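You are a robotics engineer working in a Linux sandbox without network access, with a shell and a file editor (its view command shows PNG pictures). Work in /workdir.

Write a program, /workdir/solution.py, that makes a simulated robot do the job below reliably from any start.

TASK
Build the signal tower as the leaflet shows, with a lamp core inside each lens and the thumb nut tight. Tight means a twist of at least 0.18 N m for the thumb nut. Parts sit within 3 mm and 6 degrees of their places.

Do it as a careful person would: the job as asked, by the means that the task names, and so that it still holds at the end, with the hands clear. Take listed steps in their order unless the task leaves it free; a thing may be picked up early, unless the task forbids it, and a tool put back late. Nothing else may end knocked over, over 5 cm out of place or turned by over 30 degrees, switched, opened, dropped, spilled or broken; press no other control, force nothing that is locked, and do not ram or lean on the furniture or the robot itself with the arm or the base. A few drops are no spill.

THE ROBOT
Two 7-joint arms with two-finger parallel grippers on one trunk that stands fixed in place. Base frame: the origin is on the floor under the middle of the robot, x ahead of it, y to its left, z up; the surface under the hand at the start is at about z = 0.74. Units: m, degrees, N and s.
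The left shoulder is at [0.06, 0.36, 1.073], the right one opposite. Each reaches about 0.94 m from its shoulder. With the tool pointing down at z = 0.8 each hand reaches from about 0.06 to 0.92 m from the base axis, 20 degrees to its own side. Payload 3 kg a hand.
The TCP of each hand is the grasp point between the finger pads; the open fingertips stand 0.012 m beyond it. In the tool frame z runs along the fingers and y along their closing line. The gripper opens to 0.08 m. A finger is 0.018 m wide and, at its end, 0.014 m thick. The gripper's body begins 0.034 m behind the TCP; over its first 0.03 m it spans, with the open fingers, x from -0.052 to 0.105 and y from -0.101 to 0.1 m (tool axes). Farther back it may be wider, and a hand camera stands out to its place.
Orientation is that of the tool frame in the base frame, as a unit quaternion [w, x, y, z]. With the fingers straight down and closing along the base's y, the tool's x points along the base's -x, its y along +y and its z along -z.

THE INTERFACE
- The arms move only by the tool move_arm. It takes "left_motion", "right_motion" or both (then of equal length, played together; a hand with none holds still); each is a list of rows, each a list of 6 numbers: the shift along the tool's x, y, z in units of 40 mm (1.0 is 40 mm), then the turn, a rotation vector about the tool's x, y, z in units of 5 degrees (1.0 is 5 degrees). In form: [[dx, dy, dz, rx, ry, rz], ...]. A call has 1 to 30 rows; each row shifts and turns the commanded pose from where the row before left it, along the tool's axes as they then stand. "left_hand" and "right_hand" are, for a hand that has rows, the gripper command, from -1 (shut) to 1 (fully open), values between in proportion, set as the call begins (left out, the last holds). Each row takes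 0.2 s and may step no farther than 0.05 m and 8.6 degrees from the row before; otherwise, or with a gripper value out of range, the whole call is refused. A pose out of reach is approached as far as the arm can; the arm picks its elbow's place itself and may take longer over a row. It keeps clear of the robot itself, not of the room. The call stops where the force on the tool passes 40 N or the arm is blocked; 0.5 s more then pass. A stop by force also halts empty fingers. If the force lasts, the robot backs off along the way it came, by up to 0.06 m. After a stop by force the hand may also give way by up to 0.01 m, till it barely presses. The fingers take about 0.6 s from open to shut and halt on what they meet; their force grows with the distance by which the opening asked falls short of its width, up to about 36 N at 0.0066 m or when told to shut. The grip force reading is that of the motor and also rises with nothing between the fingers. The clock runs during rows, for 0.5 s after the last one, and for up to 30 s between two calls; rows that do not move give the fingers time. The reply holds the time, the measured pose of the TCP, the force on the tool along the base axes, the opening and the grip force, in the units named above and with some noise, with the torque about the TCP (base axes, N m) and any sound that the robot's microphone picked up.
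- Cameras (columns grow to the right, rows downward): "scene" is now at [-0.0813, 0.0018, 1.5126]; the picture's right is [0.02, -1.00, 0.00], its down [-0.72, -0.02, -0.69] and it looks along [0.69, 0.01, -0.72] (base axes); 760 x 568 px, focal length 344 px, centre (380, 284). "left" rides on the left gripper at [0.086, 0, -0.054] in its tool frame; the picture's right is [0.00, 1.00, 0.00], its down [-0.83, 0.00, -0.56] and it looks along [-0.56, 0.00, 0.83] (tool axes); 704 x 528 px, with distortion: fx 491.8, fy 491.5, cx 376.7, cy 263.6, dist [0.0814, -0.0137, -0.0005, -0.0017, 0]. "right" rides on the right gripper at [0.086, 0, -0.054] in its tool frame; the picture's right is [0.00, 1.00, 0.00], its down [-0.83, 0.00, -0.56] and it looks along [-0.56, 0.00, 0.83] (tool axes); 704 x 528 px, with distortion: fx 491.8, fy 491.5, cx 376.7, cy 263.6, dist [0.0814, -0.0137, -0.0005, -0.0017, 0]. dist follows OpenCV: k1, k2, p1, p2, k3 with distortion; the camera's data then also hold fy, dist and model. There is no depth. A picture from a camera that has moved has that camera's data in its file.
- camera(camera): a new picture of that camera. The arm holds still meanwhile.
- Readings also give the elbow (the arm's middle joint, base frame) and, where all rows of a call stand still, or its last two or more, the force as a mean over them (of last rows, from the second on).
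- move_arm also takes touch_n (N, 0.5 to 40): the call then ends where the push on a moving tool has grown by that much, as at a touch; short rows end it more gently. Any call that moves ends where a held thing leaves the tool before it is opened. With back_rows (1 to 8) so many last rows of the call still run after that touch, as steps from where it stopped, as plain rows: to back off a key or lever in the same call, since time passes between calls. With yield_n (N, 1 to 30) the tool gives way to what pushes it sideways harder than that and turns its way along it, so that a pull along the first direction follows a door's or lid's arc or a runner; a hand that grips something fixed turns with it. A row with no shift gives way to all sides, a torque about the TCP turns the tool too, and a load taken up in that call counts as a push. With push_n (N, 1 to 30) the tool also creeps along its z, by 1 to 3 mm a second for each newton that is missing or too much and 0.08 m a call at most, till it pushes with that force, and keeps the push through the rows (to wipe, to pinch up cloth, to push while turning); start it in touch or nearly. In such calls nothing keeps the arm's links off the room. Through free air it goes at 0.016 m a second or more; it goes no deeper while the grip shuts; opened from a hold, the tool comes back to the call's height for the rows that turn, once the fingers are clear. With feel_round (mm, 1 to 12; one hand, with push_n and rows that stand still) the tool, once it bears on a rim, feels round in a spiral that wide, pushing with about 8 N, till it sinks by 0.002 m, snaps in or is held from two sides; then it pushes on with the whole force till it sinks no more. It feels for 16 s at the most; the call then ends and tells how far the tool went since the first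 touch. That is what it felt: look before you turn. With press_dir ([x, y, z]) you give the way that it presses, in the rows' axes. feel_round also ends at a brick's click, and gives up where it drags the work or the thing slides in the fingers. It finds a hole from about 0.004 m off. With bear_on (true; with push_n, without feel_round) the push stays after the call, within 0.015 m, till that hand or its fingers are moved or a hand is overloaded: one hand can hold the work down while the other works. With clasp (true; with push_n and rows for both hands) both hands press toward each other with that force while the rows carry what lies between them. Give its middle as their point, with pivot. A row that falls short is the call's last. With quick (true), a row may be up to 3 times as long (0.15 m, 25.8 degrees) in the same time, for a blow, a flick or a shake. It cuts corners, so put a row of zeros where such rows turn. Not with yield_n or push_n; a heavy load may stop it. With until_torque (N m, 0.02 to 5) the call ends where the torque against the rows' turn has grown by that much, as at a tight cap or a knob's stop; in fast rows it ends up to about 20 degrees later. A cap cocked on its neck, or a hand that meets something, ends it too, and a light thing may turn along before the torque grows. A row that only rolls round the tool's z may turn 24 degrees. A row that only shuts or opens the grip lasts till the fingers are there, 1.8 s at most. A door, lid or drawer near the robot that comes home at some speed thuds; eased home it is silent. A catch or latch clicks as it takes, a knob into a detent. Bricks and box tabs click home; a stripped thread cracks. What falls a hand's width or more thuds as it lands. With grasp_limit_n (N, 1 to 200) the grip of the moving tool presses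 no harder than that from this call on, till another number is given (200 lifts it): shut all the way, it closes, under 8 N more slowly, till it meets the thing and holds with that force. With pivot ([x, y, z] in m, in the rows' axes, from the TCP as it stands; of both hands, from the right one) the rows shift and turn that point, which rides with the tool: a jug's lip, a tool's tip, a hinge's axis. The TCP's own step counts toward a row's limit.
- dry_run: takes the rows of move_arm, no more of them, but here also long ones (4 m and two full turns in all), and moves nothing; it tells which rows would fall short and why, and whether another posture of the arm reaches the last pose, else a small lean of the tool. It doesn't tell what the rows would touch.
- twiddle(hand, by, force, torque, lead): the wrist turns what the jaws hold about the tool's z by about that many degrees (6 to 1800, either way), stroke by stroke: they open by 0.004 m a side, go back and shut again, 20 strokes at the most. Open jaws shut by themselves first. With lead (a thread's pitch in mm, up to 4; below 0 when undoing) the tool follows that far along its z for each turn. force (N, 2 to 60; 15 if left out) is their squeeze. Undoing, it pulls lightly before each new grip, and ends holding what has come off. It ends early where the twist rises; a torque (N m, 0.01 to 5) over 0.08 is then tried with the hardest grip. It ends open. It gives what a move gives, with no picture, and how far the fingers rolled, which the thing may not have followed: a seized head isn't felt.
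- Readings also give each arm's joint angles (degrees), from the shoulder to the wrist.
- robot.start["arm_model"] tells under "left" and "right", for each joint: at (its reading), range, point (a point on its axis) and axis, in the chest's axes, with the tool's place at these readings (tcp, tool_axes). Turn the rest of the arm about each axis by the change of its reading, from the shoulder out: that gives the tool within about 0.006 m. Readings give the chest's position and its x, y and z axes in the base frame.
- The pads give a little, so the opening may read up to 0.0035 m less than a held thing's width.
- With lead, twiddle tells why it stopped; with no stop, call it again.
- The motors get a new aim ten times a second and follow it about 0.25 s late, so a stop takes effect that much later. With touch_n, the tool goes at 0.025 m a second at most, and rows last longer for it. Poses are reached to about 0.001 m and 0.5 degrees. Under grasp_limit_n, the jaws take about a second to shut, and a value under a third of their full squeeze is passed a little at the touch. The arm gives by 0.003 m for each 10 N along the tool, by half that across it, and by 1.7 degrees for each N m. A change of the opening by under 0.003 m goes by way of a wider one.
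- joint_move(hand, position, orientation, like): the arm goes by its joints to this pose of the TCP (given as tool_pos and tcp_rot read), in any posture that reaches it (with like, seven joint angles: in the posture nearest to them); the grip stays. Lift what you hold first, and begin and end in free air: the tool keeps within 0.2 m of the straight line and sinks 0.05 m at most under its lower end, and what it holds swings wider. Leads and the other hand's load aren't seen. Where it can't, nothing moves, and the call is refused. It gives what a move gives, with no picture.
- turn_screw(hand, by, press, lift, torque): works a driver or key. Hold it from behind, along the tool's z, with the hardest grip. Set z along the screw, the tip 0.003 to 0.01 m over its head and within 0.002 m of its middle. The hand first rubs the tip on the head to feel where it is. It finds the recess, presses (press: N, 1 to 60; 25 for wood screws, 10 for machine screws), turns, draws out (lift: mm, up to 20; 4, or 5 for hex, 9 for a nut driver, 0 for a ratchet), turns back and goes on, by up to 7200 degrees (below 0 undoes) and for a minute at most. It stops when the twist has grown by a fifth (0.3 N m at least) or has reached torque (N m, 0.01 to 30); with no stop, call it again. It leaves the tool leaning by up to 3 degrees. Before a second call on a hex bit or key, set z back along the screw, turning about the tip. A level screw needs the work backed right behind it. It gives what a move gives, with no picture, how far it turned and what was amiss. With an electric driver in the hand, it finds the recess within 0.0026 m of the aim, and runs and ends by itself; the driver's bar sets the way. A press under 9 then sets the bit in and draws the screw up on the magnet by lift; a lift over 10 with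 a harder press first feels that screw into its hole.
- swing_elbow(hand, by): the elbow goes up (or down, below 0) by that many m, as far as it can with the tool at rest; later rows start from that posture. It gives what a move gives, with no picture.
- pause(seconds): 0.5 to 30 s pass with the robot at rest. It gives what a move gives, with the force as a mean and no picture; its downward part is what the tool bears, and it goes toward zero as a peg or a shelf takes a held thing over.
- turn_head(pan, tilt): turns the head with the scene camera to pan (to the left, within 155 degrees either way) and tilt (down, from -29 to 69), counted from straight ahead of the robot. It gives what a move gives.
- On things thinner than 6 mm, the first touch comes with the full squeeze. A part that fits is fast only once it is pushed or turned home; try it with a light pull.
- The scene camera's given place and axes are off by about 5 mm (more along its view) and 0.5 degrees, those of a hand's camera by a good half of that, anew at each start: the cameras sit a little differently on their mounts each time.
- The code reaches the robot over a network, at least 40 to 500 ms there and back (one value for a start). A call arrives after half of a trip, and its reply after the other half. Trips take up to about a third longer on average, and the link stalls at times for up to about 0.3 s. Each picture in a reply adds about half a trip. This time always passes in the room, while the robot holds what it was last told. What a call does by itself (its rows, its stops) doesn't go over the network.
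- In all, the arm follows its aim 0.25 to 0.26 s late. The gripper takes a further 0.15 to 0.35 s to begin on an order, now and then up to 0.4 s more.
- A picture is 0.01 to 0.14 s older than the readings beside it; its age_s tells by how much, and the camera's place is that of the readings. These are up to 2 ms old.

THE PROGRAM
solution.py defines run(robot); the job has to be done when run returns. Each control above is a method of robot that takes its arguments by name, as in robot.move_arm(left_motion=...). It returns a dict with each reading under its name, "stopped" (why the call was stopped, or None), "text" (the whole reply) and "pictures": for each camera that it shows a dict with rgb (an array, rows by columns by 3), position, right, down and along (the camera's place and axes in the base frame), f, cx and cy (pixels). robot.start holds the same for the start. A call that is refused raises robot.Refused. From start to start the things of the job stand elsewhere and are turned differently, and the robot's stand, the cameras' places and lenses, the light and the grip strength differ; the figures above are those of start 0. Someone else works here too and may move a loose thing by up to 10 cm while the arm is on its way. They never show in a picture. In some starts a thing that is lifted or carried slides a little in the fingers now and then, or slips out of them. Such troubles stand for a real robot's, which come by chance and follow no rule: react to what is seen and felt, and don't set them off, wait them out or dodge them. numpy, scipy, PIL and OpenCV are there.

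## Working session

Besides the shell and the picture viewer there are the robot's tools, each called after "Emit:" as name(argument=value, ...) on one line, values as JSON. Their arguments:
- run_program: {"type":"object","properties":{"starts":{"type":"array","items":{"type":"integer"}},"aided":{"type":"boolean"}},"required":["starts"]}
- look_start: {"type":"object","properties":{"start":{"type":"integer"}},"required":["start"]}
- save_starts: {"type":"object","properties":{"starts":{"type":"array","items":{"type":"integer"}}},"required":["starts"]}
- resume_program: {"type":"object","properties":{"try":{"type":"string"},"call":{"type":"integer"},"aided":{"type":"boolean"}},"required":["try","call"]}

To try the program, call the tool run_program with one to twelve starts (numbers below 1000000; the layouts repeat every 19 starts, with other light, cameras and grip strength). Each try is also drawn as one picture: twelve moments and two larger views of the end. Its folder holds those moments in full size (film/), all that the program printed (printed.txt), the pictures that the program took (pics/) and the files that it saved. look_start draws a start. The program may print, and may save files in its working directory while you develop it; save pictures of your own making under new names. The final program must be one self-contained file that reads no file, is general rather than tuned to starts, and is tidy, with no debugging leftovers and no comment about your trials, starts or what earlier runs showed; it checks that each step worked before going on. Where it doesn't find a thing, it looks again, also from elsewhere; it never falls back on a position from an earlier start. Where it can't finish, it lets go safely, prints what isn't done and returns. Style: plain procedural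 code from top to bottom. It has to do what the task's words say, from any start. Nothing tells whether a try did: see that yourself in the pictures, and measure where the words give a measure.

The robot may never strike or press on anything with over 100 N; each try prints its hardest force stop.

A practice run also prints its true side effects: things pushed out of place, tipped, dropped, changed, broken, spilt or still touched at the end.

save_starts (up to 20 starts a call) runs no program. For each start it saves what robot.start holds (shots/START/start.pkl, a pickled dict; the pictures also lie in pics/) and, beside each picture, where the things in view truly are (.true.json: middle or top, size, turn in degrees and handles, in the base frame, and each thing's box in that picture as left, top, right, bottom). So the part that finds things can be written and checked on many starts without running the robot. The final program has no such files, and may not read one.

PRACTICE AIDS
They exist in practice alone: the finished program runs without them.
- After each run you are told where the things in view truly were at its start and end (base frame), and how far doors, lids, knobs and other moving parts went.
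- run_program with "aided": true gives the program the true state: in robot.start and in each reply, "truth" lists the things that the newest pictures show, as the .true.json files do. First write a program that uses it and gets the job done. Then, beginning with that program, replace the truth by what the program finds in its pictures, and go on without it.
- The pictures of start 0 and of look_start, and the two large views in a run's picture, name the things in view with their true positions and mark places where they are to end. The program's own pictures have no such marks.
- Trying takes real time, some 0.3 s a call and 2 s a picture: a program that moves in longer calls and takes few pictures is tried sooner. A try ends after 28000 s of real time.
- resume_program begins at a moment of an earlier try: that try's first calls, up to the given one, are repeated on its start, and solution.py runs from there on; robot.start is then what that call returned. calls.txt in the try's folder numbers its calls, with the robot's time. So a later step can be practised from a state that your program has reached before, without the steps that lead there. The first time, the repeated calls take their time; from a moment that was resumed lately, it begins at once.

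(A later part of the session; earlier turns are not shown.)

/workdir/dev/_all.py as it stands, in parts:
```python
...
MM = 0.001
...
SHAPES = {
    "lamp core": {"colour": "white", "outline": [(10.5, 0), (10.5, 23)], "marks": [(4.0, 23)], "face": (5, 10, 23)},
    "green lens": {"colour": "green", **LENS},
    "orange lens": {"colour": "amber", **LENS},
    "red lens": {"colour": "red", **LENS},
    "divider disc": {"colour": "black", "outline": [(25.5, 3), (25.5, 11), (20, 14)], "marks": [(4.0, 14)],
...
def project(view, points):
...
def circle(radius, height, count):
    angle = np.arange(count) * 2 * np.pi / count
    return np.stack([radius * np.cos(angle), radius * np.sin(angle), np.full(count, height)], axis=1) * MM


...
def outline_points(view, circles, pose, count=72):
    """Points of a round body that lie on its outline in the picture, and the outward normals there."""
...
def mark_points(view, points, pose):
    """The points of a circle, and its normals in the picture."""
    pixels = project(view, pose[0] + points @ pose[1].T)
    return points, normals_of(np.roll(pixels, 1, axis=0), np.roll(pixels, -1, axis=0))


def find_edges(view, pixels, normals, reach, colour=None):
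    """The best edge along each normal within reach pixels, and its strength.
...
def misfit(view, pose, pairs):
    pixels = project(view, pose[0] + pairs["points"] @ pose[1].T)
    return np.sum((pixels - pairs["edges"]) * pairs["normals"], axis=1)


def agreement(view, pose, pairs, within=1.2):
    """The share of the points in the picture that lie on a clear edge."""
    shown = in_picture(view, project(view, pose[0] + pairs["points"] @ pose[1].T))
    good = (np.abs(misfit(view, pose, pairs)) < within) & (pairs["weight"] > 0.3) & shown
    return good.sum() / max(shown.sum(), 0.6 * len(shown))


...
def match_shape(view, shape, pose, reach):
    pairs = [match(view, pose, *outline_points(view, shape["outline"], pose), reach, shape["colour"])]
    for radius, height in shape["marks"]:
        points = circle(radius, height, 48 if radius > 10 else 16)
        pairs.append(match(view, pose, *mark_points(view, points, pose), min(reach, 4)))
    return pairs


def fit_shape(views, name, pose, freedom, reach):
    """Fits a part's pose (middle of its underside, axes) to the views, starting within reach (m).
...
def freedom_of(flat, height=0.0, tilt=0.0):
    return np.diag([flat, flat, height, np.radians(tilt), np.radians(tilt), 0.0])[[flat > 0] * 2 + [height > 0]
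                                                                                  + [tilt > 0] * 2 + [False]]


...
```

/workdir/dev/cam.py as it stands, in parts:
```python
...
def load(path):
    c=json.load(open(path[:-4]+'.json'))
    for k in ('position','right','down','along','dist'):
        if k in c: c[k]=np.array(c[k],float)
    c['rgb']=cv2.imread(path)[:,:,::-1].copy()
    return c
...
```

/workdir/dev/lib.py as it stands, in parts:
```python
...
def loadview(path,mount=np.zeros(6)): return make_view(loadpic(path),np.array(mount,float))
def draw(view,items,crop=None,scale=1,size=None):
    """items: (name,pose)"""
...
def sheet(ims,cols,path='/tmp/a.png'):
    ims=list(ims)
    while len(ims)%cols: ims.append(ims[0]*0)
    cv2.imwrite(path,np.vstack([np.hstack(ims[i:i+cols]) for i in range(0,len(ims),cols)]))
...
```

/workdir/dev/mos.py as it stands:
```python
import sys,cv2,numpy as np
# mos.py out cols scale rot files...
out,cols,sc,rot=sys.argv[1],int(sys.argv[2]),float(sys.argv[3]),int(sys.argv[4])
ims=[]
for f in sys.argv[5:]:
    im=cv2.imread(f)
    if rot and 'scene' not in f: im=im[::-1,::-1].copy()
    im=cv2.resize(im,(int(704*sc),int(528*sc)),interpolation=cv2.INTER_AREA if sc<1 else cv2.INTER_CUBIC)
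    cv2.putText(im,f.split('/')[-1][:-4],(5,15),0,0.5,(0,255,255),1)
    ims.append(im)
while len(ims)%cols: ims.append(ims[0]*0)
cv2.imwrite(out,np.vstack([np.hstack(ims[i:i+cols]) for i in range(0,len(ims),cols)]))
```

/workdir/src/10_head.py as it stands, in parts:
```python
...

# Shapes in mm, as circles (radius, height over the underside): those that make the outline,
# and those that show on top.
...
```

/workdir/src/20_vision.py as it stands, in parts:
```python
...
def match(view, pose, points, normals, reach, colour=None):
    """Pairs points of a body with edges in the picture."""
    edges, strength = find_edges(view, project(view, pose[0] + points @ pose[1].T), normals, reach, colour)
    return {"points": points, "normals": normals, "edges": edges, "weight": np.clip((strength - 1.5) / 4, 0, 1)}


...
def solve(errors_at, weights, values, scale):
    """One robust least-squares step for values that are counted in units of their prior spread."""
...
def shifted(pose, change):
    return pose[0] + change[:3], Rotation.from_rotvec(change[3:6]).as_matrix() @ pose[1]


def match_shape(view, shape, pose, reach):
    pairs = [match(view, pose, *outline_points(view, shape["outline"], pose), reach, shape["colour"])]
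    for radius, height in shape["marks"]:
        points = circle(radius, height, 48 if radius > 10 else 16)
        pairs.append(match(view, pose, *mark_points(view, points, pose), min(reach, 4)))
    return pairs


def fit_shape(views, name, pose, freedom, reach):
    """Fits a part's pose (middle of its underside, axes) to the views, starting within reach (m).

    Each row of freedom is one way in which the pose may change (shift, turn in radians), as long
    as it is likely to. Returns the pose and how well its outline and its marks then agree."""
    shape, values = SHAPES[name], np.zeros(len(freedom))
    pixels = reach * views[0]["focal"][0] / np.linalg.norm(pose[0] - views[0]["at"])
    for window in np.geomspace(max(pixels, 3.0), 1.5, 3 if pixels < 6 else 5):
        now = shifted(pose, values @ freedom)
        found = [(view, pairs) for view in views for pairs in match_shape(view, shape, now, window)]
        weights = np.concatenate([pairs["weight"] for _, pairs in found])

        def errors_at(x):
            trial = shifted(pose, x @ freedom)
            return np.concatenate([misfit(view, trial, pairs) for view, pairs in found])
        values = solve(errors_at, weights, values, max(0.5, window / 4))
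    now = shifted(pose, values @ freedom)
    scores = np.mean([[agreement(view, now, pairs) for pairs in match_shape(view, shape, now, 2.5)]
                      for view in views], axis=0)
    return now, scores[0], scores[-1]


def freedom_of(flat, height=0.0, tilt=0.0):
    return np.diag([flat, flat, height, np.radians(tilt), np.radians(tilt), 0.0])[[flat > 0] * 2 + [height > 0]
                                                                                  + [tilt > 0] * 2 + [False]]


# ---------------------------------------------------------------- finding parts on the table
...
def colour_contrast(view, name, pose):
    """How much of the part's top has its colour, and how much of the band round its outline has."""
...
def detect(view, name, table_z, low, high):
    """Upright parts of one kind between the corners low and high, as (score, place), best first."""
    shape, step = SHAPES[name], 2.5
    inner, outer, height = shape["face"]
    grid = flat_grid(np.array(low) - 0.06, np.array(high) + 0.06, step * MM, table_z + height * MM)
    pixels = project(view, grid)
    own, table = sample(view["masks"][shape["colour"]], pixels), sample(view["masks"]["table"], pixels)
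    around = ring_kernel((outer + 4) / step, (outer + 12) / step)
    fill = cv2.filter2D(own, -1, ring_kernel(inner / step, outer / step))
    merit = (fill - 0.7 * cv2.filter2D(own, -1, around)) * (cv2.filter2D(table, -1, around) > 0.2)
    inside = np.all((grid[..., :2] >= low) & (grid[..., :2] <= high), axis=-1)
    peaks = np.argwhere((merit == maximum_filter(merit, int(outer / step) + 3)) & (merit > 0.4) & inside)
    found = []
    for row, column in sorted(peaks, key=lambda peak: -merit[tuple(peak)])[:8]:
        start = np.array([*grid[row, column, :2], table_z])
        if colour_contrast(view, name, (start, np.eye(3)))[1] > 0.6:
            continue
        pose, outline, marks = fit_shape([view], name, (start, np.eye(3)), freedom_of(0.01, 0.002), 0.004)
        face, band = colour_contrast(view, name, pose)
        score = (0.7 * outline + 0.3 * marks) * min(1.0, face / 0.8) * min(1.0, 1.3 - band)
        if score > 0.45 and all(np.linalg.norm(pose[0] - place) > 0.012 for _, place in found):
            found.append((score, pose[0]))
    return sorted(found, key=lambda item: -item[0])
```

```bash
cd /workdir && cat > dev/t_dim.py <<'E'
exec(open('/workdir/dev/lib.py').read())
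exec(open('/workdir/dev/cam.py').read().split('def sideview')[0]) if False else None
P='runs/006_start0/pics/'
M={'left':np.array([-2.73,-1.28,-3.13,1.96,-3.09,-0.25])/1e3,'right':np.array([-1.79,0.5,-4.6,-4.5,-1.2,2.4])/1e3}
items=[('top cover','left',('051','054'),(0.742,0.351)),('divider disc','left',('056','059'),(0.608,0.356)),('orange lens','left',('061','064'),(0.6,0.247)),
('buzzer','right',('068','070'),(0.567,-0.239)),('lamp core','right',('073','075'),(0.70,-0.115)),('thumb nut','right',('078','080'),(0.749,0.004))]
SHAPES['top cover'].update(outline=[(25,0),(25,8),(7,14)],marks=[(25,8),(3.6,14)])
SHAPES['divider disc'].update(outline=[(21.5,0),(25.5,3),(25.5,11),(20,14)],marks=[(21.5,11),(4.6,14)])
SHAPES['buzzer'].update(outline=[(21.5,0),(25,3),(25,24.5),(24.5,25)],marks=[(24.7,24.8),(3.6,25)])
SHAPES['lamp core'].update(outline=[(10,0),(10,23)],marks=[(10,23),(3.7,22.3)])
SHAPES['thumb nut'].update(outline=[(9,0),(13,4),(13,16)],marks=[(13,16),(4,16)])
ims=[]
for name,h,ns,xy in items:
    vs=[loadview(P+n+'_'+h+'.png',M[h]) for n in ns]
    pose,a,b=fit_shape(vs,name,(np.array([*xy,0.74]),np.eye(3)),freedom_of(0.003,0.001),0.003)
    print(name,(pose[0]*1000).round(2),round(a,2),round(b,2))
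    for v in vs:
        p1,a,b=fit_shape([v],name,pose,freedom_of(0.003,0.003),0.001)
        prs=match_shape(v,SHAPES[name],p1,3); sc=np.linalg.norm(p1[0]-v['at'])/492*1000
        print('    ',((p1[0]-pose[0])*1000).round(2),[round(float(np.median(-misfit(v,p1,p)[p['weight']>0.3])*sc),2) if (p['weight']>.3).any() else None for p in prs],[round(agreement(v,p1,p),2) for p in prs])
        ims.append(draw(v,[(name,pose)],crop=max(r for r,_ in SHAPES[name]['outline'])/1000+0.009,size=460))
sheet(ims,4)
E
time python dev/t_dim.py
```

```text
top cover [741.78 351.18 741.57] 0.72 0.22
     [-0.27  0.06  0.21] [0.04, 0.12, 0.1] [np.float64(0.96), np.float64(0.94), np.float64(0.38)]
     [ 0.62 -0.11 -0.21] [0.01, 0.0, 0.75] [np.float64(0.49), np.float64(0.88), np.float64(0.12)]
divider disc [608.38 356.15 740.07] 0.65 1.0
     [ 0.51  0.04 -0.97] [-0.03, -0.03, -0.1] [np.float64(0.9), np.float64(0.27), np.float64(1.0)]
     [ 0.85 -0.05 -0.3 ] [-0.05, -0.04, -0.0] [np.float64(0.74), np.float64(0.54), np.float64(1.0)]
orange lens [600.65 247.3  739.96] 0.71 0.83
     [ 0.29  0.03 -0.38] [0.01, -0.19] [np.float64(0.96), np.float64(0.67)]
     [ 1.1  -0.05 -0.13] [0.02, 0.11] [np.float64(0.86), np.float64(1.0)]
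buzzer [ 566.37 -238.67  739.13] 0.67 1.0
     [ 0.83  0.03 -0.72] [-0.02, -0.02, -0.06] [np.float64(0.93), np.float64(0.75), np.float64(1.0)]
     [ 1.    0.41 -0.07] [-0.06, -0.07, 0.01] [np.float64(0.74), np.float64(0.75), np.float64(1.0)]
lamp core [ 699.51 -115.52  740.07] 0.35 0.81
     [-3.38  0.01  4.04] [0.09, -0.11, 0.04] [np.float64(0.72), np.float64(0.56), np.float64(0.81)]
     [-3.3  -2.05  0.93] [0.07, -0.31, 0.31] [np.float64(0.71), np.float64(0.56), np.float64(0.56)]
thumb nut [749.32   4.79 739.09] 0.49 0.62
     [ 2.83 -0.51 -3.81] [-0.07, -0.04, -0.29] [np.float64(0.88), np.float64(1.0), np.float64(0.94)]
     [ 2.51  1.67 -1.03] [-0.02, 0.05, -0.02] [np.float64(0.85), np.float64(0.92), np.float64(0.69)]
real	0m6.127s
user	0m5.450s
sys	0m0.433s
```

View /tmp/a.png

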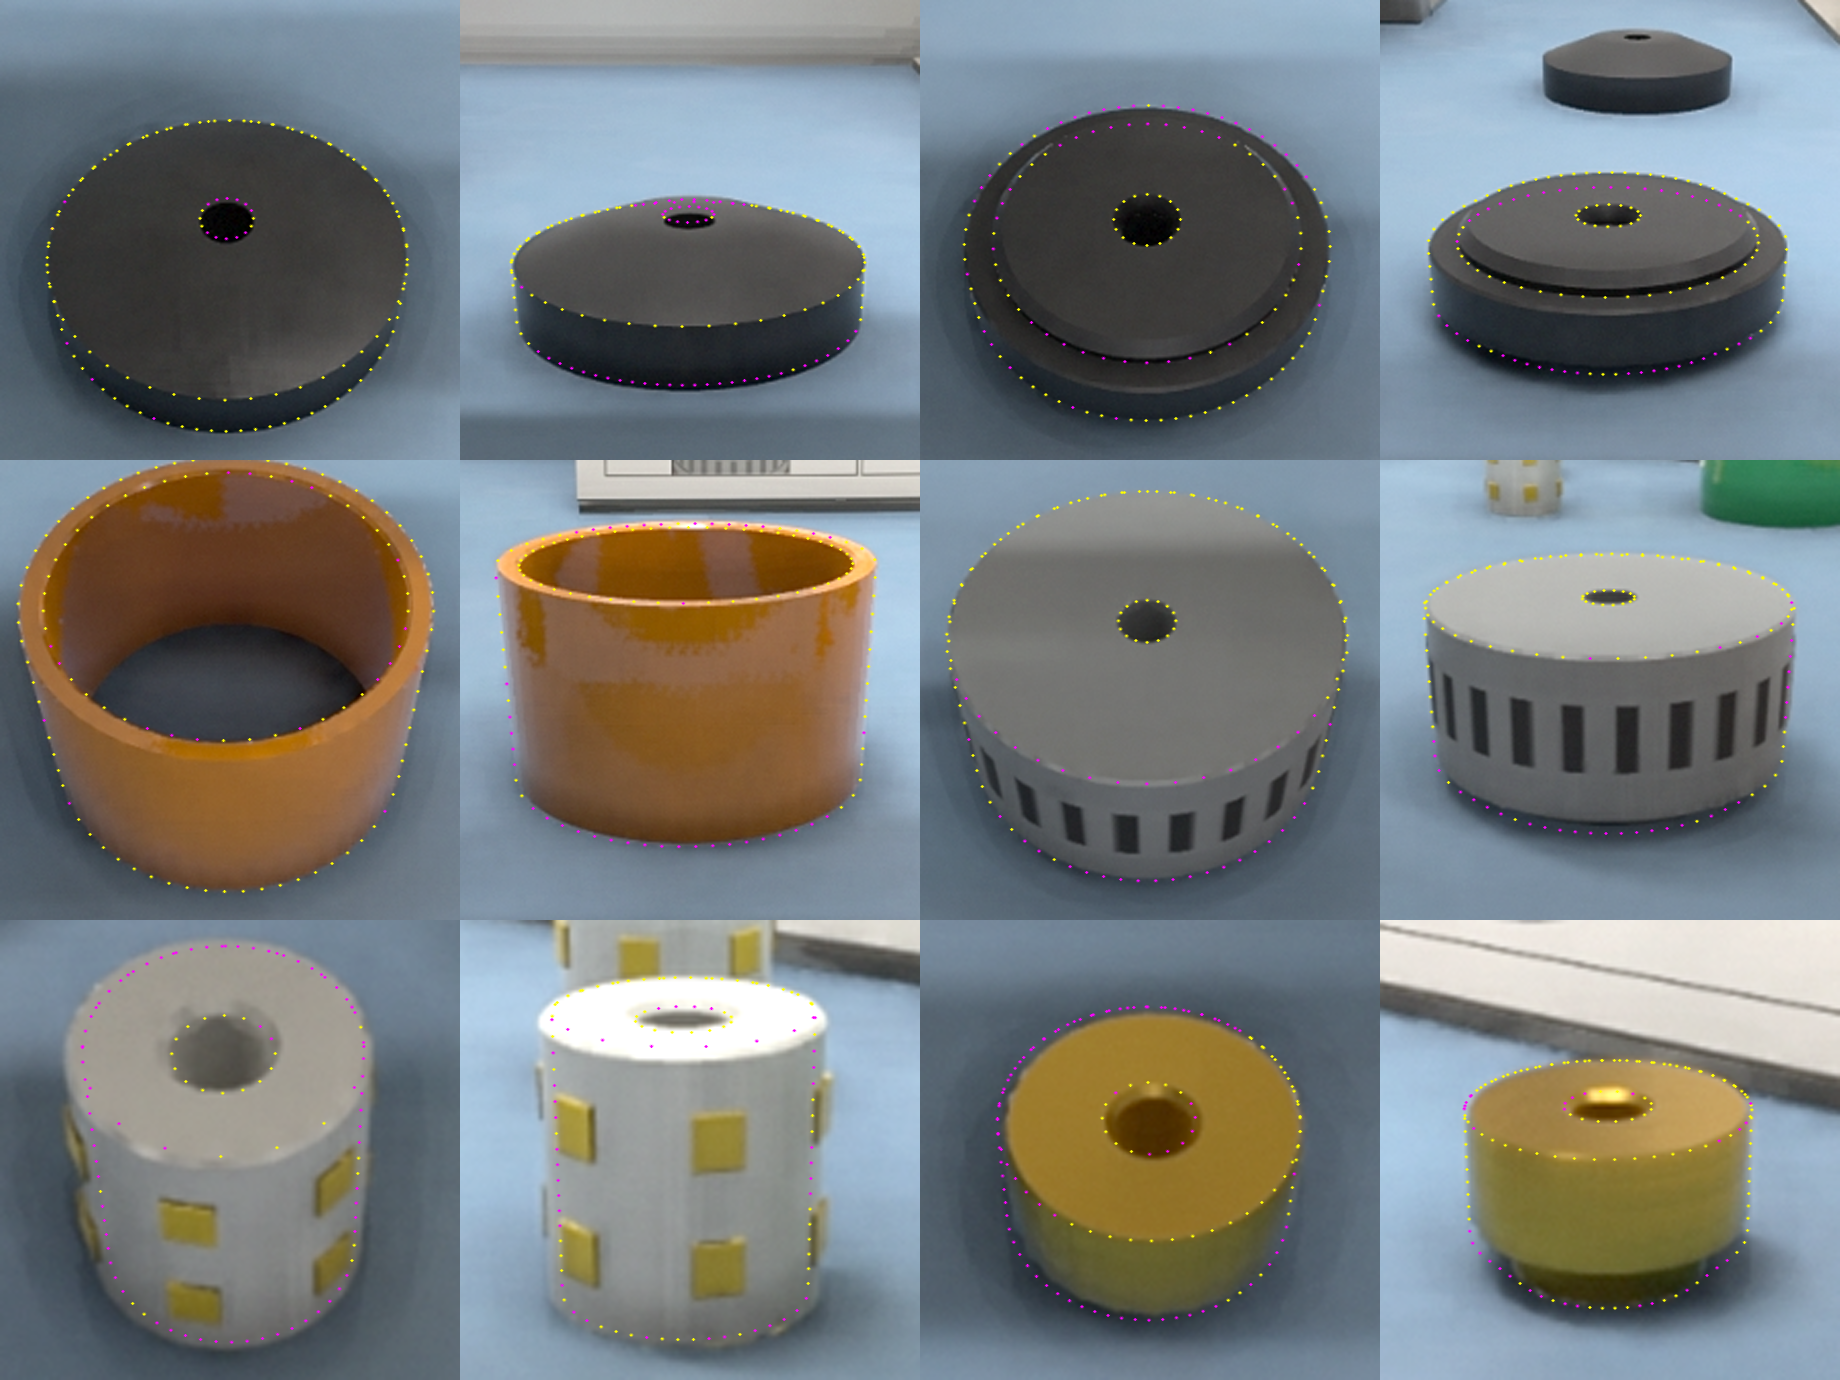

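```bash
cd /workdir && cat > dev/t_dim.py <<'E'
exec(open('/workdir/dev/lib.py').read())
from scipy.optimize import least_squares
P='runs/006_start0/pics/'
M={'left':np.array([-2.73,-1.28,-3.13,1.96,-3.09,-0.25])/1e3,'right':np.array([-1.79,0.5,-4.6,-4.5,-1.2,2.4])/1e3}
items=[('top cover','left',('051','054'),(0.742,0.351)),('divider disc','left',('056','059'),(0.608,0.356)),('orange lens','left',('061','064'),(0.6,0.247)),
('buzzer','right',('068','070'),(0.567,-0.239)),('lamp core','right',('073','075'),(0.70,-0.115)),('thumb nut','right',('078','080'),(0.749,0.004))]
# (start values, outline, full circles, near halves)
D={'top cover':([25,9,9,3.7,14],lambda d:([(d[0],0),(d[0],d[1]),(d[2],d[4])],[(d[3],d[4])],[(d[0],d[1])])),
'divider disc':([25.4,3,11,20,4.6,14,21.6],lambda d:([(d[0],d[1]),(d[0],d[2]),(d[6],12.5),(d[3],d[5])],[(d[4],d[5])],[(d[6],d[2])])),
'orange lens':([25,30,22],lambda d:([(d[0],0),(d[0],d[1])],[(d[2],d[1])],[])),
'buzzer':([25,3,25,3.6],lambda d:([(d[0],d[1]),(d[0],d[2]-0.4),(d[0]-0.4,d[2])],[(d[3],d[2])],[(d[0],d[2]-0.4)])),
'lamp core':([11,23,3.7,22.3],lambda d:([(d[0],0),(d[0],d[1]-0.3),(d[0]-0.3,d[1])],[(d[2],d[3])],[(d[0],d[1]-0.3)])),
'thumb nut':([12.6,5,16,9,3.8],lambda d:([(d[3],0),(d[0],d[1]),(d[0],d[2])],[(d[4],d[2])],[(d[0],d[2])]))}
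def pts(v,fn,d,pose):
    o,full,near=fn(d); out=[outline_points(v,o,pose)]
    for r,h in full: out.append(mark_points(v,circle(r,h,24),pose))
    for r,h in near:
        p,n=mark_points(v,circle(r,h,64),pose); k=p[:,:2]@(v['at']-pose[0])[:2]/np.linalg.norm((v['at']-pose[0])[:2])>0.5*r*MM
        out.append((p[k],n[k]))
    return out
ims=[]
for name,h,ns,xy in items:
    vs=[loadview(P+n+'_'+h+'.png',M[h]) for n in ns]
    d0,fn=D[name]; x=np.r_[np.array(xy)*1e3,740,0,0,0,d0]; x0=x.copy(); pr=np.r_[2,2,.3,.3,.3,.3,[0.7]*len(d0)]
    def pose_of(x,i): return ((x[:3]+x[3:6]*(i-0.5))/1e3,np.eye(3))
    for win in (6,4,2,1.5,1.5):
        obs=[]
        for i,v in enumerate(vs):
            for k,(p,n) in enumerate(pts(v,fn,x[6:],pose_of(x,i))):
                e,s=find_edges(v,project(v,pose_of(x,i)[0]+p),n,win,SHAPES[name]['colour'] if k==0 else None); obs.append((i,k,e,n,np.clip((s-1.5)/4,0,1),p))
        def res(x):
            r=[]
            for i,k,e,n,w,p0 in obs:
                v=vs[i]; ps=pose_of(x,i); o,full,near=fn(x[6:])
                if k==0:
                    px=project(v,ps[0]+np.concatenate([circle(a,b,200) for a,b in o])); r.append(((px@n.T).max(0)-np.sum(e*n,1))*np.sqrt(w)*sg[i])
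                else:
                    a,b=(full+near)[k-1]; p=np.c_[p0[:,:2]/np.hypot(p0[:,0],p0[:,1])[:,None]*a*MM,np.full(len(p0),b*MM)]
                    r.append(np.sum((project(v,ps[0]+p)-e)*n,1)*np.sqrt(w))
            return np.concatenate(r+[(x-x0)/pr*0.5])
        sg=[1,1]
        x=least_squares(res,x,loss='soft_l1',f_scale=0.3,max_nfev=10,diff_step=1e-5,x_scale=pr).x
    print(name,x[:6].round(2),x[6:].round(2))
    o,full,near=fn(x[6:]); SHAPES[name].update(outline=o,marks=full)
    for i,v in enumerate(vs): ims.append(draw(v,[(name,pose_of(x,i))],crop=max(r for r,_ in o)/1000+0.009,size=400))
sheet(ims,4)
E
time python dev/t_dim.py
```

```text
top cover [742.44 351.15 740.25   0.43  -0.17   0.08] [25.02  8.96 11.93  3.63 14.  ]
divider disc [608.24 356.16 740.03   0.03  -0.11   0.06] [25.46  3.43 10.66 19.75  4.61 14.12 20.6 ]
orange lens [600.6  247.24 740.23   0.19  -0.08   0.09] [24.77 30.01 22.25]
buzzer [ 566.57 -238.79  739.85   -0.37   -0.31    0.59] [24.98  2.71 24.08  3.63]
lamp core [ 699.77 -115.28  739.91   -0.8    -0.3     0.39] [11.01 22.65  3.5  22.13]
thumb nut [748.66   4.34 739.92  -0.18  -0.12   0.23] [12.56  4.66 15.52  8.95  4.14]
real	0m10.559s
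user	0m9.919s
sys	0m0.483s
```

```bash
cd /workdir && ls runs/004_start0/pics/*.png | xargs -n1 basename | tr '\n' ' '; python dev/mos.py /tmp/a.png 6 0.45 1 $(ls runs/004_start0/pics/*.png | grep -v 000_ | head -30)
```

```text
000_left.png 000_right.png 000_scene.png 017_left.png 022_left.png 024_right.png 052_right.png 056_right.png 058_left.png 081_right.png 086_right.png 088_left.png 105_right.png 110_right.png 112_left.png 130_left.png 134_left.png 136_right.png 156_left.png 161_left.png 163_right.png 184_right.png 189_right.png 191_left.png 209_left.png 213_left.png 215_right.png 234_right.png 239_right.png 241_left.png 264_left.png 269_left.png 271_right.png 
```

View /tmp/a.png

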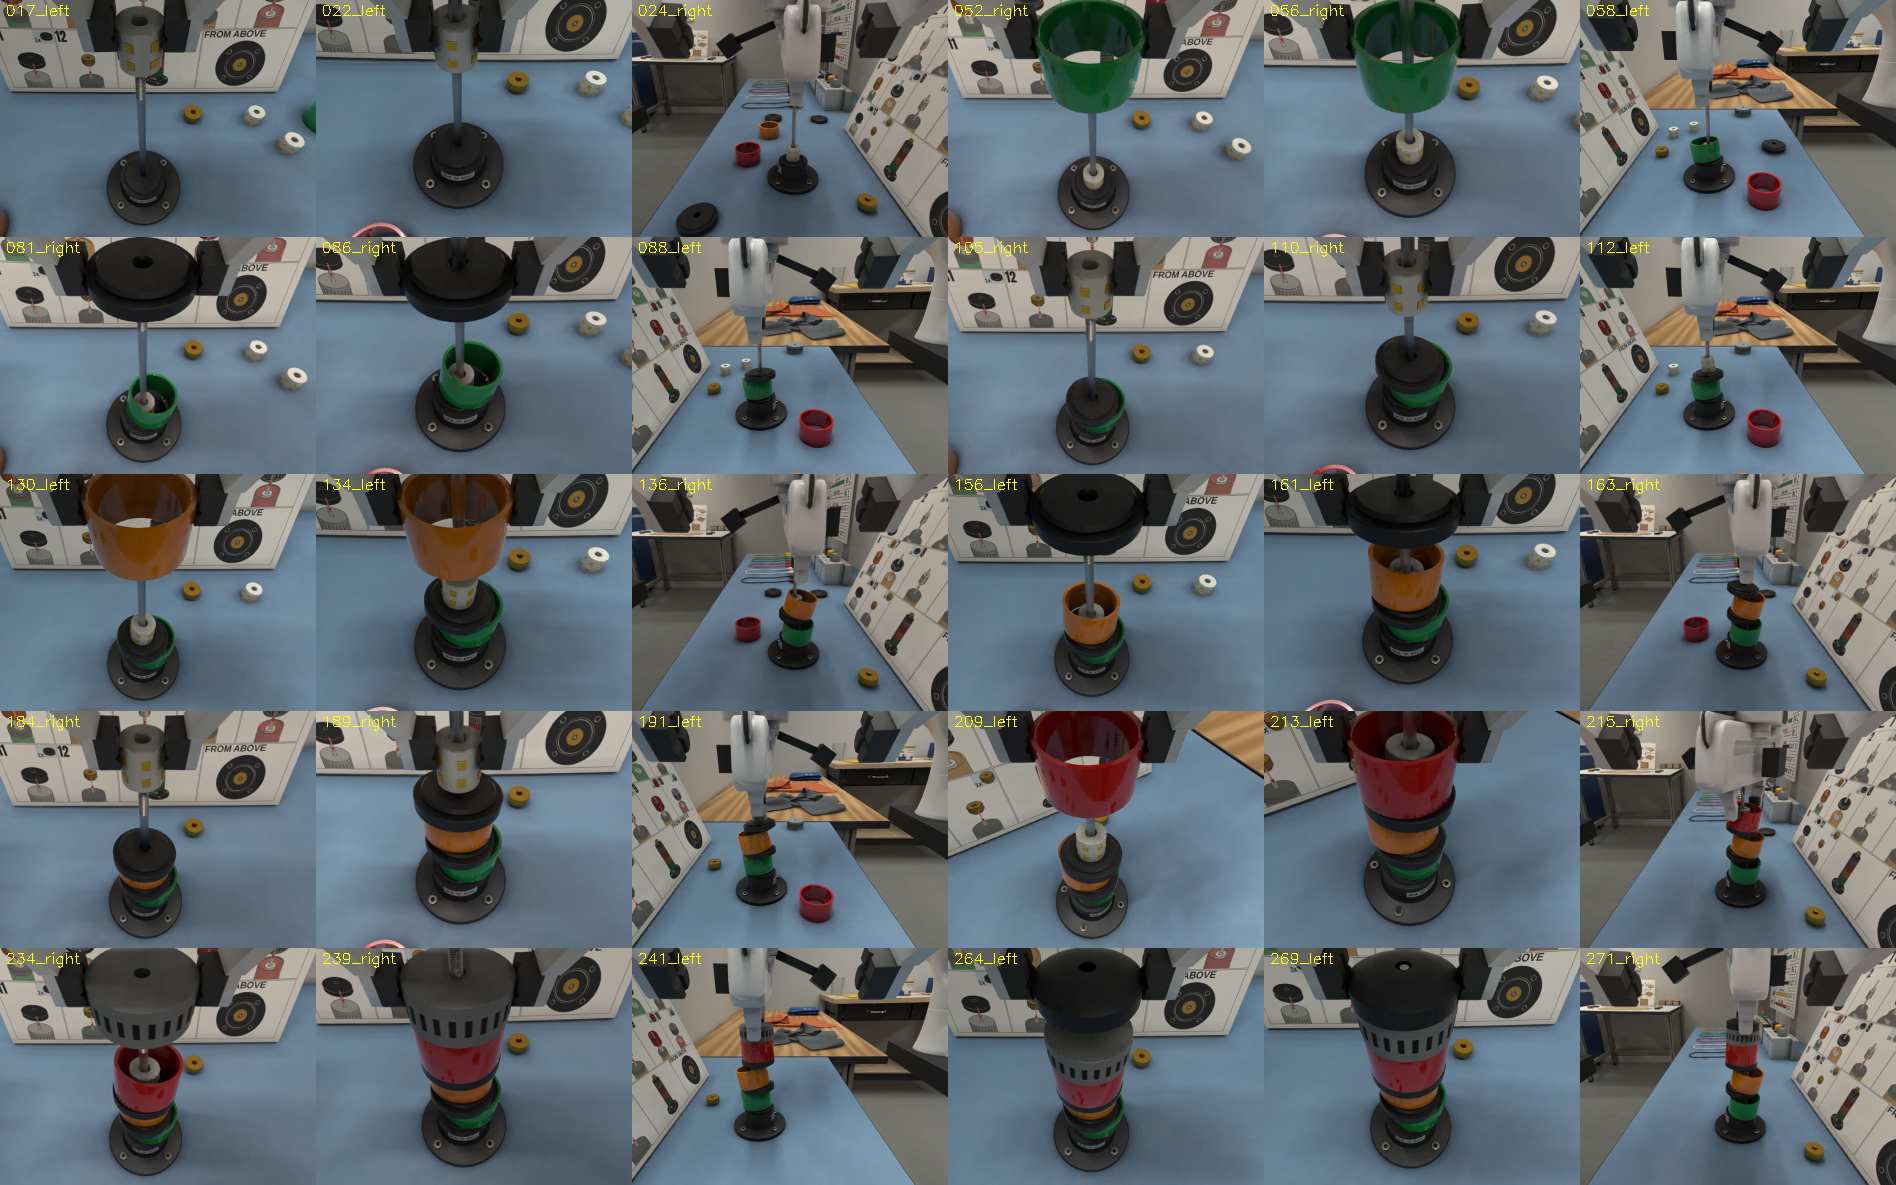

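```bash
cd /workdir && python - <<'E'
import re
s=open('src/10_head.py').read()
a=s.index('# Shapes in mm'); b=s.index('ROD_TOP')
s=s[:a]+'''# Shapes in mm, as circles (radius, height over the underside): those that make the outline, those
# that show on top, and those whose near half shows. The face is a flat ring (inner, outer, height).
LENS = {"outline": [(24.9, 0), (24.9, 30)], "marks": [(22.2, 30)], "creases": [], "face": (22, 25, 30)}
SHAPES = {
    "lamp core": {"colour": "white", "outline": [(11, 0), (11, 22.7)], "marks": [(3.55, 22.2)],
                  "creases": [(11, 22.5)], "face": (5, 10, 23)},
    "green lens": {"colour": "green", **LENS},
    "orange lens": {"colour": "amber", **LENS},
    "red lens": {"colour": "red", **LENS},
    "divider disc": {"colour": "black", "outline": [(25.5, 3.3), (25.5, 10.8), (19.8, 14)], "marks": [(4.6, 14)],
                     "creases": [(21.3, 11.3)], "face": (6, 24, 12)},
    "buzzer": {"colour": "grey", "outline": [(25, 3), (25, 24.1), (24.5, 24.6)], "marks": [(3.6, 24.6)],
               "creases": [(25, 24.1)], "face": (6, 24, 25)},
    "top cover": {"colour": "black", "outline": [(25, 0), (25, 9), (11, 14)], "marks": [(3.6, 14)],
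                  "creases": [(25, 9)], "face": (6, 24, 10)},
    "thumb nut": {"colour": "amber", "outline": [(9, 0), (12.6, 4.7), (12.6, 15.8)], "marks": [(4.1, 15.8)],
                  "creases": [(12.6, 15.7)], "face": (5, 12, 16)},
    "base": {"colour": "black", "outline": [(44.85, 0), (44.85, 5), (43.9, 6), (25, 35.5)], "marks": [],
             "creases": [], "face": (8, 43, 7)},
}
ROD = [(2.9, 40), (2.9, 188.8), (2.2, 189.8)]
THREAD = [(2.9, 172), (2.9, 188.8), (2.2, 189.8)]

'''+s[b:]
open('src/10_head.py','w').write(s)
s=open('src/20_vision.py').read()
a=s.index('def match_shape'); b=s.index('def freedom_of')
s=s[:a]+'''def match_shape(view, shape, pose, reach):
    pairs = [match(view, pose, *outline_points(view, shape["outline"], pose), reach, shape["colour"])]
    for radius, height in shape["marks"]:
        points = circle(radius, height, 48 if radius > 10 else 20)
        pairs.append(match(view, pose, *mark_points(view, points, pose), min(reach, 5)))
    for radius, height in shape["creases"]:
        points, normals = mark_points(view, circle(radius, height, 60), pose)
        near = np.argsort(points @ pose[1].T @ (pose[0] - view["at"]))[:18]
        pairs.append(match(view, pose, points[near], normals[near], min(reach, 3)))
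    return pairs


def fit_shape(views, shape, pose, freedom, reach):
    """Fits a part's pose (middle of its underside, axes) to the views, starting within reach (m).

    Each row of freedom is one way in which the pose may change (shift, turn in radians), as long
    as it is likely to. Returns the pose and a score from 0 to 1 for how well it then agrees."""
    values = np.zeros(len(freedom))
    pixels = reach * views[0]["focal"][0] / np.linalg.norm(pose[0] - views[0]["at"])
    for window in np.geomspace(max(pixels, 3.0), 1.5, 3 if pixels < 6 else 5):
        now = shifted(pose, values @ freedom)
        found = [(view, pairs) for view in views for pairs in match_shape(view, shape, now, window)]
        weights = np.concatenate([pairs["weight"] for _, pairs in found])

        def errors_at(x):
            trial = shifted(pose, x @ freedom)
            return np.concatenate([misfit(view, trial, pairs) for view, pairs in found])
        values = solve(errors_at, weights, values, max(0.5, window / 4))
    now = shifted(pose, values @ freedom)
    scores = np.mean([[agreement(view, now, pairs) for pairs in match_shape(view, shape, now, 2.5)]
                      for view in views], axis=0)
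    return now, float(np.average(scores, weights=[0.65, 0.25, 0.1][:len(scores)]))


'''+s[b:]
s=s.replace('''        pose, outline, marks = fit_shape([view], name, (start, np.eye(3)), freedom_of(0.01, 0.002), 0.004)
        face, band = colour_contrast(view, name, pose)
        score = (0.7 * outline + 0.3 * marks) * min(1.0, face / 0.8) * min(1.0, 1.3 - band)
''','''        pose, score = fit_shape([view], shape, (start, np.eye(3)), freedom_of(0.01, 0.002), 0.005)
        face, band = colour_contrast(view, name, pose)
        score *= min(1.0, face / 0.8) * min(1.0, 1.3 - band)
''')
open('src/20_vision.py','w').write(s)
E
time python dev/t_detect.py 0 19 2>&1 | cut -c1-220
```

```text
0 [(0.99, [0.652, 0.079]), (0.97, [0.646, 0.077])] [((0.869, 0.075), -90.0)]
1 [(0.99, [0.748, 0.124]), (0.92, [0.75, 0.129])] []
2 [(1.0, [0.644, -0.027]), (0.86, [0.648, -0.024]), (0.47, [0.839, -0.15])] []
3 [(0.99, [0.703, 0.073]), (1.0, [0.698, 0.07])] [((0.919, 0.075), -90.0)]
4 [(1.0, [0.696, 0.129]), (0.88, [0.698, 0.123])] []
5 [(1.0, [0.649, 0.022]), (1.0, [0.643, 0.022])] []
6 [(0.99, [0.651, 0.123])] []
7 [(0.99, [0.648, 0.073])] [((0.849, 0.133), -93.0)]
8 right miss red lens (0.648, 0.045, 0.755) [667.  56.]
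8 [(1.0, [0.649, 0.172])] []
9 left false lamp core 0.6 [0.8351 0.3272 0.74  ]
9 [(0.78, [0.702, 0.122]), (1.0, [0.697, 0.127])] []
10 [(0.99, [0.65, -0.027]), (0.97, [0.652, -0.025])] [((0.875, -0.021), -90.0)]
11 [(1.0, [0.698, 0.175])] []
12 [(1.0, [0.651, -0.127])] []
13 [(1.0, [0.653, 0.127])] [((0.869, 0.108), -90.0)]
14 [(0.92, [0.7, 0.127]), (1.0, [0.699, 0.123])] []
15 [(0.97, [0.65, 0.074]), (1.0, [0.654, 0.073])] []
16 [(0.99, [0.648, 0.074]), (0.45, [0.646, 0.078])] []
17 [(1.0, [0.648, 0.123]), (0.97, [0.648, 0.128]), (0.5, [0.824, 0.056])] []
18 [(0.99, [0.644, 0.122])] [((0.849, 0.022), -89.0)]
('buzzer', 'buzzer') 20 [0.65 0.75 0.88 0.96]
('buzzer', 'none') 6 [0.47 0.47 0.5  0.53]
('divider disc', 'divider disc') 38 [0.57 0.94 0.99 1.  ]
('divider disc', 'none') 12 [0.45 0.46 0.52 0.6 ]
('divider disc', 'top cover') 19 [0.5  0.6  0.75 0.82]
('green lens', 'green lens') 23 [0.49 0.66 0.75 0.95]
('lamp core', 'lamp core') 60 [0.78 0.88 0.93 0.98]
('lamp core', 'none') 34 [0.45 0.46 0.48 0.6 ]
('orange lens', 'orange lens') 18 [0.79 0.85 0.93 0.97]
('red lens', 'red lens') 17 [0.62 0.81 0.92 0.95]
('thumb nut', 'none') 3 [0.47 0.47 0.48 0.52]
('thumb nut', 'thumb nut') 24 [0.8  0.85 0.92 0.98]
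('top cover', 'divider disc') 37 [0.64 0.86 0.91 0.99]
('top cover', 'none') 12 [0.46 0.46 0.53 0.56]
('top cover', 'top cover') 20 [0.74 0.93 0.99 1.  ]
92.93976902961731
real	1m34.768s
user	1m31.752s
sys	0m0.775s
```

```bash
cd /workdir && python - <<'E'
import pickle,numpy as np
s=pickle.load(open('shots/0/start.pkl','rb'))
for h in ('left','right'): print(h,s['arm_model'][h]['range'], np.round(s['arm_model'][h]['point'],3).tolist(), np.round(s['arm_model'][h]['axis'],2).tolist())
print([k for k in s]); print(s['text'][:600])
for i in range(0,39,3):
    s=pickle.load(open(f'shots/{i}/start.pkl','rb')); print(i,s['chest position'],s['chest axes'][0],s['left_tool_pos'],s['right_tool_pos'],s['left_tcp_rot'])
E
cat runs/004_start0/printed.txt | head -30 | cut -c1-260
```

```text
left [[-164.0, 164.0], [-99.0, 99.0], [-164.0, 164.0], [6.0, 174.0], [-164.0, 164.0], [-33.0, 179.0], [-209.0, 119.0]] [[0.06, 0.36, 0.0], [0.06, 0.36, 0.0], [0.055, 0.36, 0.316], [0.137, 0.352, 0.317], [0.52, 0.312, 0.238], [0.52, 0.312, 0.238], [0.607, 0.302, 0.131]] [[0.0, 0.0, -1.0], [0.02, 1.0, 0.0], [0.02, -0.0, -1.0], [0.1, 0.99, 0.0], [-0.91, 0.09, 0.4], [0.1, 0.99, 0.0], [-0.0, -0.0, 1.0]]
right [[-164.0, 164.0], [-99.0, 99.0], [-164.0, 164.0], [6.0, 174.0], [-164.0, 164.0], [-33.0, 179.0], [-209.0, 119.0]] [[0.06, -0.36, 0.0], [0.06, -0.36, 0.0], [-0.035, -0.375, 0.301], [0.04, -0.351, 0.326], [0.414, -0.236, 0.292], [0.414, -0.236, 0.292], [0.498, -0.211, 0.186]] [[0.0, 0.0, 1.0], [-0.16, 0.99, 0.0], [-0.3, -0.05, 0.95], [-0.3, 0.95, -0.05], [0.92, 0.27, -0.29], [-0.28, 0.96, 0.0], [-0.0, 0.0, -1.0]]
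['stopped', 'text', 'time', 'left_tool_pos', 'left_tcp_rot', 'left_contact_force', 'left_torque', 'left_finger_gap', 'left_grasp_force', 'left_joint angles', 'left_elbow', 'right_tool_pos', 'right_tcp_rot', 'right_contact_force', 'right_torque', 'right_finger_gap', 'right_grasp_force', 'right_joint angles', 'right_elbow', 'chest position', 'chest axes', 'head pan, tilt', 'pictures', 'arm_model']
time: 0.0
left_tool_pos: [0.6068, 0.3027, 1.1039]
left_tcp_rot: [0.0, 0.0, 1.0, 0.0]
left_contact_force: [0.3, -0.1, -0.6]
left_torque: [-0.01, 0.03, -0.01]
left_finger_gap: 0.0801
left_grasp_force: 0.1
left_joint angles: [1.4, -0.9, 4.6, 114.7, 0.1, 66.2, 6.0]
left_elbow: [0.1398, 0.3512, 1.3921]
right_tool_pos: [0.4983, -0.2105, 1.1583]
right_tcp_rot: [0.0, 0.0, 1.0, 0.0]
right_contact_force: [0.8, 0.3, -0.4]
right_torque: [0.0, 0.01, 0.0]
right_finger_gap: 0.0801
right_grasp_force: 0.0
right_joint angles: [9.1, -17.7, 8.6, 124.5, 2.7, 73.0, 16.5]
right_elbow: [0.0414, -0.3524, 1.3995]
chest
0 [-0.0002, -0.0001, 1.0731] [1.0, 0.0004, 0.0] [0.6068, 0.3027, 1.1039] [0.4983, -0.2105, 1.1583] [0.0, 0.0, 1.0, 0.0]
3 [-0.0001, 0.0001, 1.0729] [1.0, 0.0, 0.0] [0.4784, 0.2562, 1.1277] [0.6773, -0.1476, 1.0733] [0.0, 0.0, 1.0, 0.0]
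6 [-0.0001, -0.0001, 1.073] [1.0, 0.0, 0.0] [0.4759, 0.2675, 1.1711] [0.636, -0.1573, 1.1492] [0.0, 0.0, 1.0, 0.0]
9 [0.0001, -0.0001, 1.0729] [1.0, 0.0004, 0.0] [0.4476, 0.3928, 1.0678] [0.5888, -0.0747, 1.1197] [0.0, 0.0, 1.0, 0.0]
12 [0.0, 0.0, 1.0729] [1.0, 0.0004, 0.0] [0.6467, 0.192, 1.1458] [0.4841, -0.3148, 1.1503] [0.0, 0.0, 1.0, 0.0]
15 [-0.0001, 0.0002, 1.073] [1.0, 0.0, 0.0] [0.571, 0.3562, 1.1266] [0.5295, -0.1747, 1.1205] [0.0, 0.0, 1.0, 0.0]
18 [-0.0001, -0.0001, 1.073] [1.0, 0.0, 0.0] [0.6194, 0.3023, 1.1224] [0.63, -0.2111, 1.1437] [0.0, 0.0, 1.0, 0.0]
21 [0.0, -0.0001, 1.073] [1.0, 0.0, 0.0] [0.5958, 0.1677, 1.1418] [0.4833, -0.1938, 1.0827] [0.0, 0.0, 1.0, 0.0]
24 [0.0001, 0.0, 1.0729] [1.0, 0.0004, 0.0] [0.5689, 0.2794, 1.1535] [0.5396, -0.2519, 1.1551] [0.0, 0.0, 1.0, 0.0]
27 [-0.0001, -0.0001, 1.0729] [1.0, 0.0004, 0.0] [0.4358, 0.2914, 1.0896] [0.533, -0.122, 1.1344] [0.0, 0.0, 1.0, 0.0]
30 [-0.0001, -0.0001, 1.073] [1.0, 0.0004, 0.0] [0.4105, 0.3701, 1.1255] [0.624, -0.1105, 1.0881] [0.0, 0.0, 1.0, 0.0]
33 [0.0001, 0.0, 1.0731] [1.0, 0.0, 0.0] [0.4567, 0.4411, 1.1151] [0.667, -0.1073, 1.0725] [0.0, 0.0, 1.0, 0.0]
36 [-0.0001, 0.0001, 1.073] [1.0, 0.0, 0.0] [0.4344, 0.3435, 1.1223] [0.5538, -0.011, 1.1439] [0.0, 0.0, 1.0, 0.0]
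go left [0.62 0.3  0.98] err [-1.3 -1.2 -1.6] [-0.08 -0.2  -0.11] t 3.1 [-4.3, 11.1, 1.6, 120.9, 42.3, 58.0, -119.1] [1.0, 0.2, 0.0] 0.0801
go right [ 0.62 -0.15  0.98] err [ 0.8  1.1 -0.3] [-0.1  -0.28  0.34] t 6.5 [14.7, 13.0, -1.1, 119.2, 47.4, 49.5, -109.1] [-0.1, 0.9, 0.1] 0.0801
===== lamp core
go left [0.683 0.151 0.98 ] err [-0.3  0.3  0.4] [0.23 0.11 0.11] t 9.9 [25.3, 24.0, -7.7, 99.4, 3.5, 57.0, 16.5] [0.0, -0.5, 0.0] 0.0443
go left [0.683 0.151 0.8  ] err [-0.5 -0.2  0.1] [0.23 0.11 0.  ] t 11.7 [23.7, 40.7, -5.5, 101.5, 5.5, 38.2, 15.2] [-0.1, -0.3, -0.2] 0.0443
go left [0.6834 0.1512 0.7999] err [-0.  -0.5  0.1] [0.23 0.11 0.  ] t 13.0 [23.7, 40.8, -5.5, 101.3, 5.5, 38.3, 15.2] [-0.2, 0.3, 0.3] 0.0443
go left [0.6834 0.1512 0.7629] err [ 0.3 -1.3  0.5] [0.23 0.11 0.  ] t 14.3 [23.3, 45.3, -5.0, 99.7, 5.9, 35.4, 15.1] [-0.7, 0.4, 0.2] 0.0443
go left [0.6828 0.152  0.7626] err [ 0.3 -1.4  0.8] [0.23 0.11 0.  ] t 15.6 [23.3, 45.2, -5.0, 99.9, 5.9, 35.3, 15.0] [-0.4, -0.4, -0.7] 0.0443
grip -1 0.0215 13.8 18.1 []
go left [0.6828 0.152  0.9826] err [2.8 3.4 0.7] [0.   0.11 0.  ] t 19.9 [23.7, 23.9, -6.4, 99.0, 3.0, 57.3, 16.3] [0.5, 0.1, 0.1] 0.0215
go left [0.65  0.075 0.97 ] err [ 1.4  1.2 -1.7] [0.11 0.   0.  ] t 21.2 [31.4, 24.6, -6.4, 100.3, 3.1, 55.4, 23.8] [0.0, 0.3, -0.2] 0.0215
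go left [0.65  0.075 0.96 ] err [ 1.2 -0.2 -0.1] [0. 0. 0.] t 22.3 [31.3, 25.2, -6.3, 100.6, 3.3, 54.4, 23.7] [-1.1, -0.3, 0.2] 0.0215
go left [0.649  0.0752 0.9601] err [ 1.3 -0.4  0. ] [0. 0. 0.] t 23.6 [31.3, 25.1, -6.3, 100.8, 3.3, 54.3, 23.7] [-0.4, 0.6, -0.8] 0.0215
stopped stopped in row 4 (left hand): the force on the tool changed by as much as was asked; the commanded pose now lies on the row's line, as far along as the tool got
go left [0.649  0.0752 0.9421] err [-0.2  0.3  9.1] [0.   0.11 0.  ] t 25.8 [31.3, 25.5, -6.2, 101.6, 3.3, 53.2, 23.7] [0.5, 1.7, -0.3] 0.0215
time: 36.1
left_tool_pos: [0.6463, 0.075, 0.8956]
left_tcp_rot: [0.002, -0.003, 1.0, -0.002]
left_contact_force: [-3.3, -0.9, 2.0]
left_mean force: [-1.37, -0.47, 4.82]
left_torque: [0.02, -0.04, 0.02]
left_finger_gap: 0.0204
left_grasp_force: 10.2
left_joint angles: [30.8, 29.7, -5.4, 103.9, 3.8, 46.2, 23.9]
left_elbow: [0.2588, 0.2522, 1.306]
right_tool_pos: [0.6205, -0.1494, 0.9794]
right_tcp_rot: [-0.213, 0.675, -0.674, -0.211]
right_contact_force: [-0.3, 0.4, -0.4]
right_mean force: [-0.01, -0.05, 0.01]
right_torque: [0.02, 0.0, 0.0]
```

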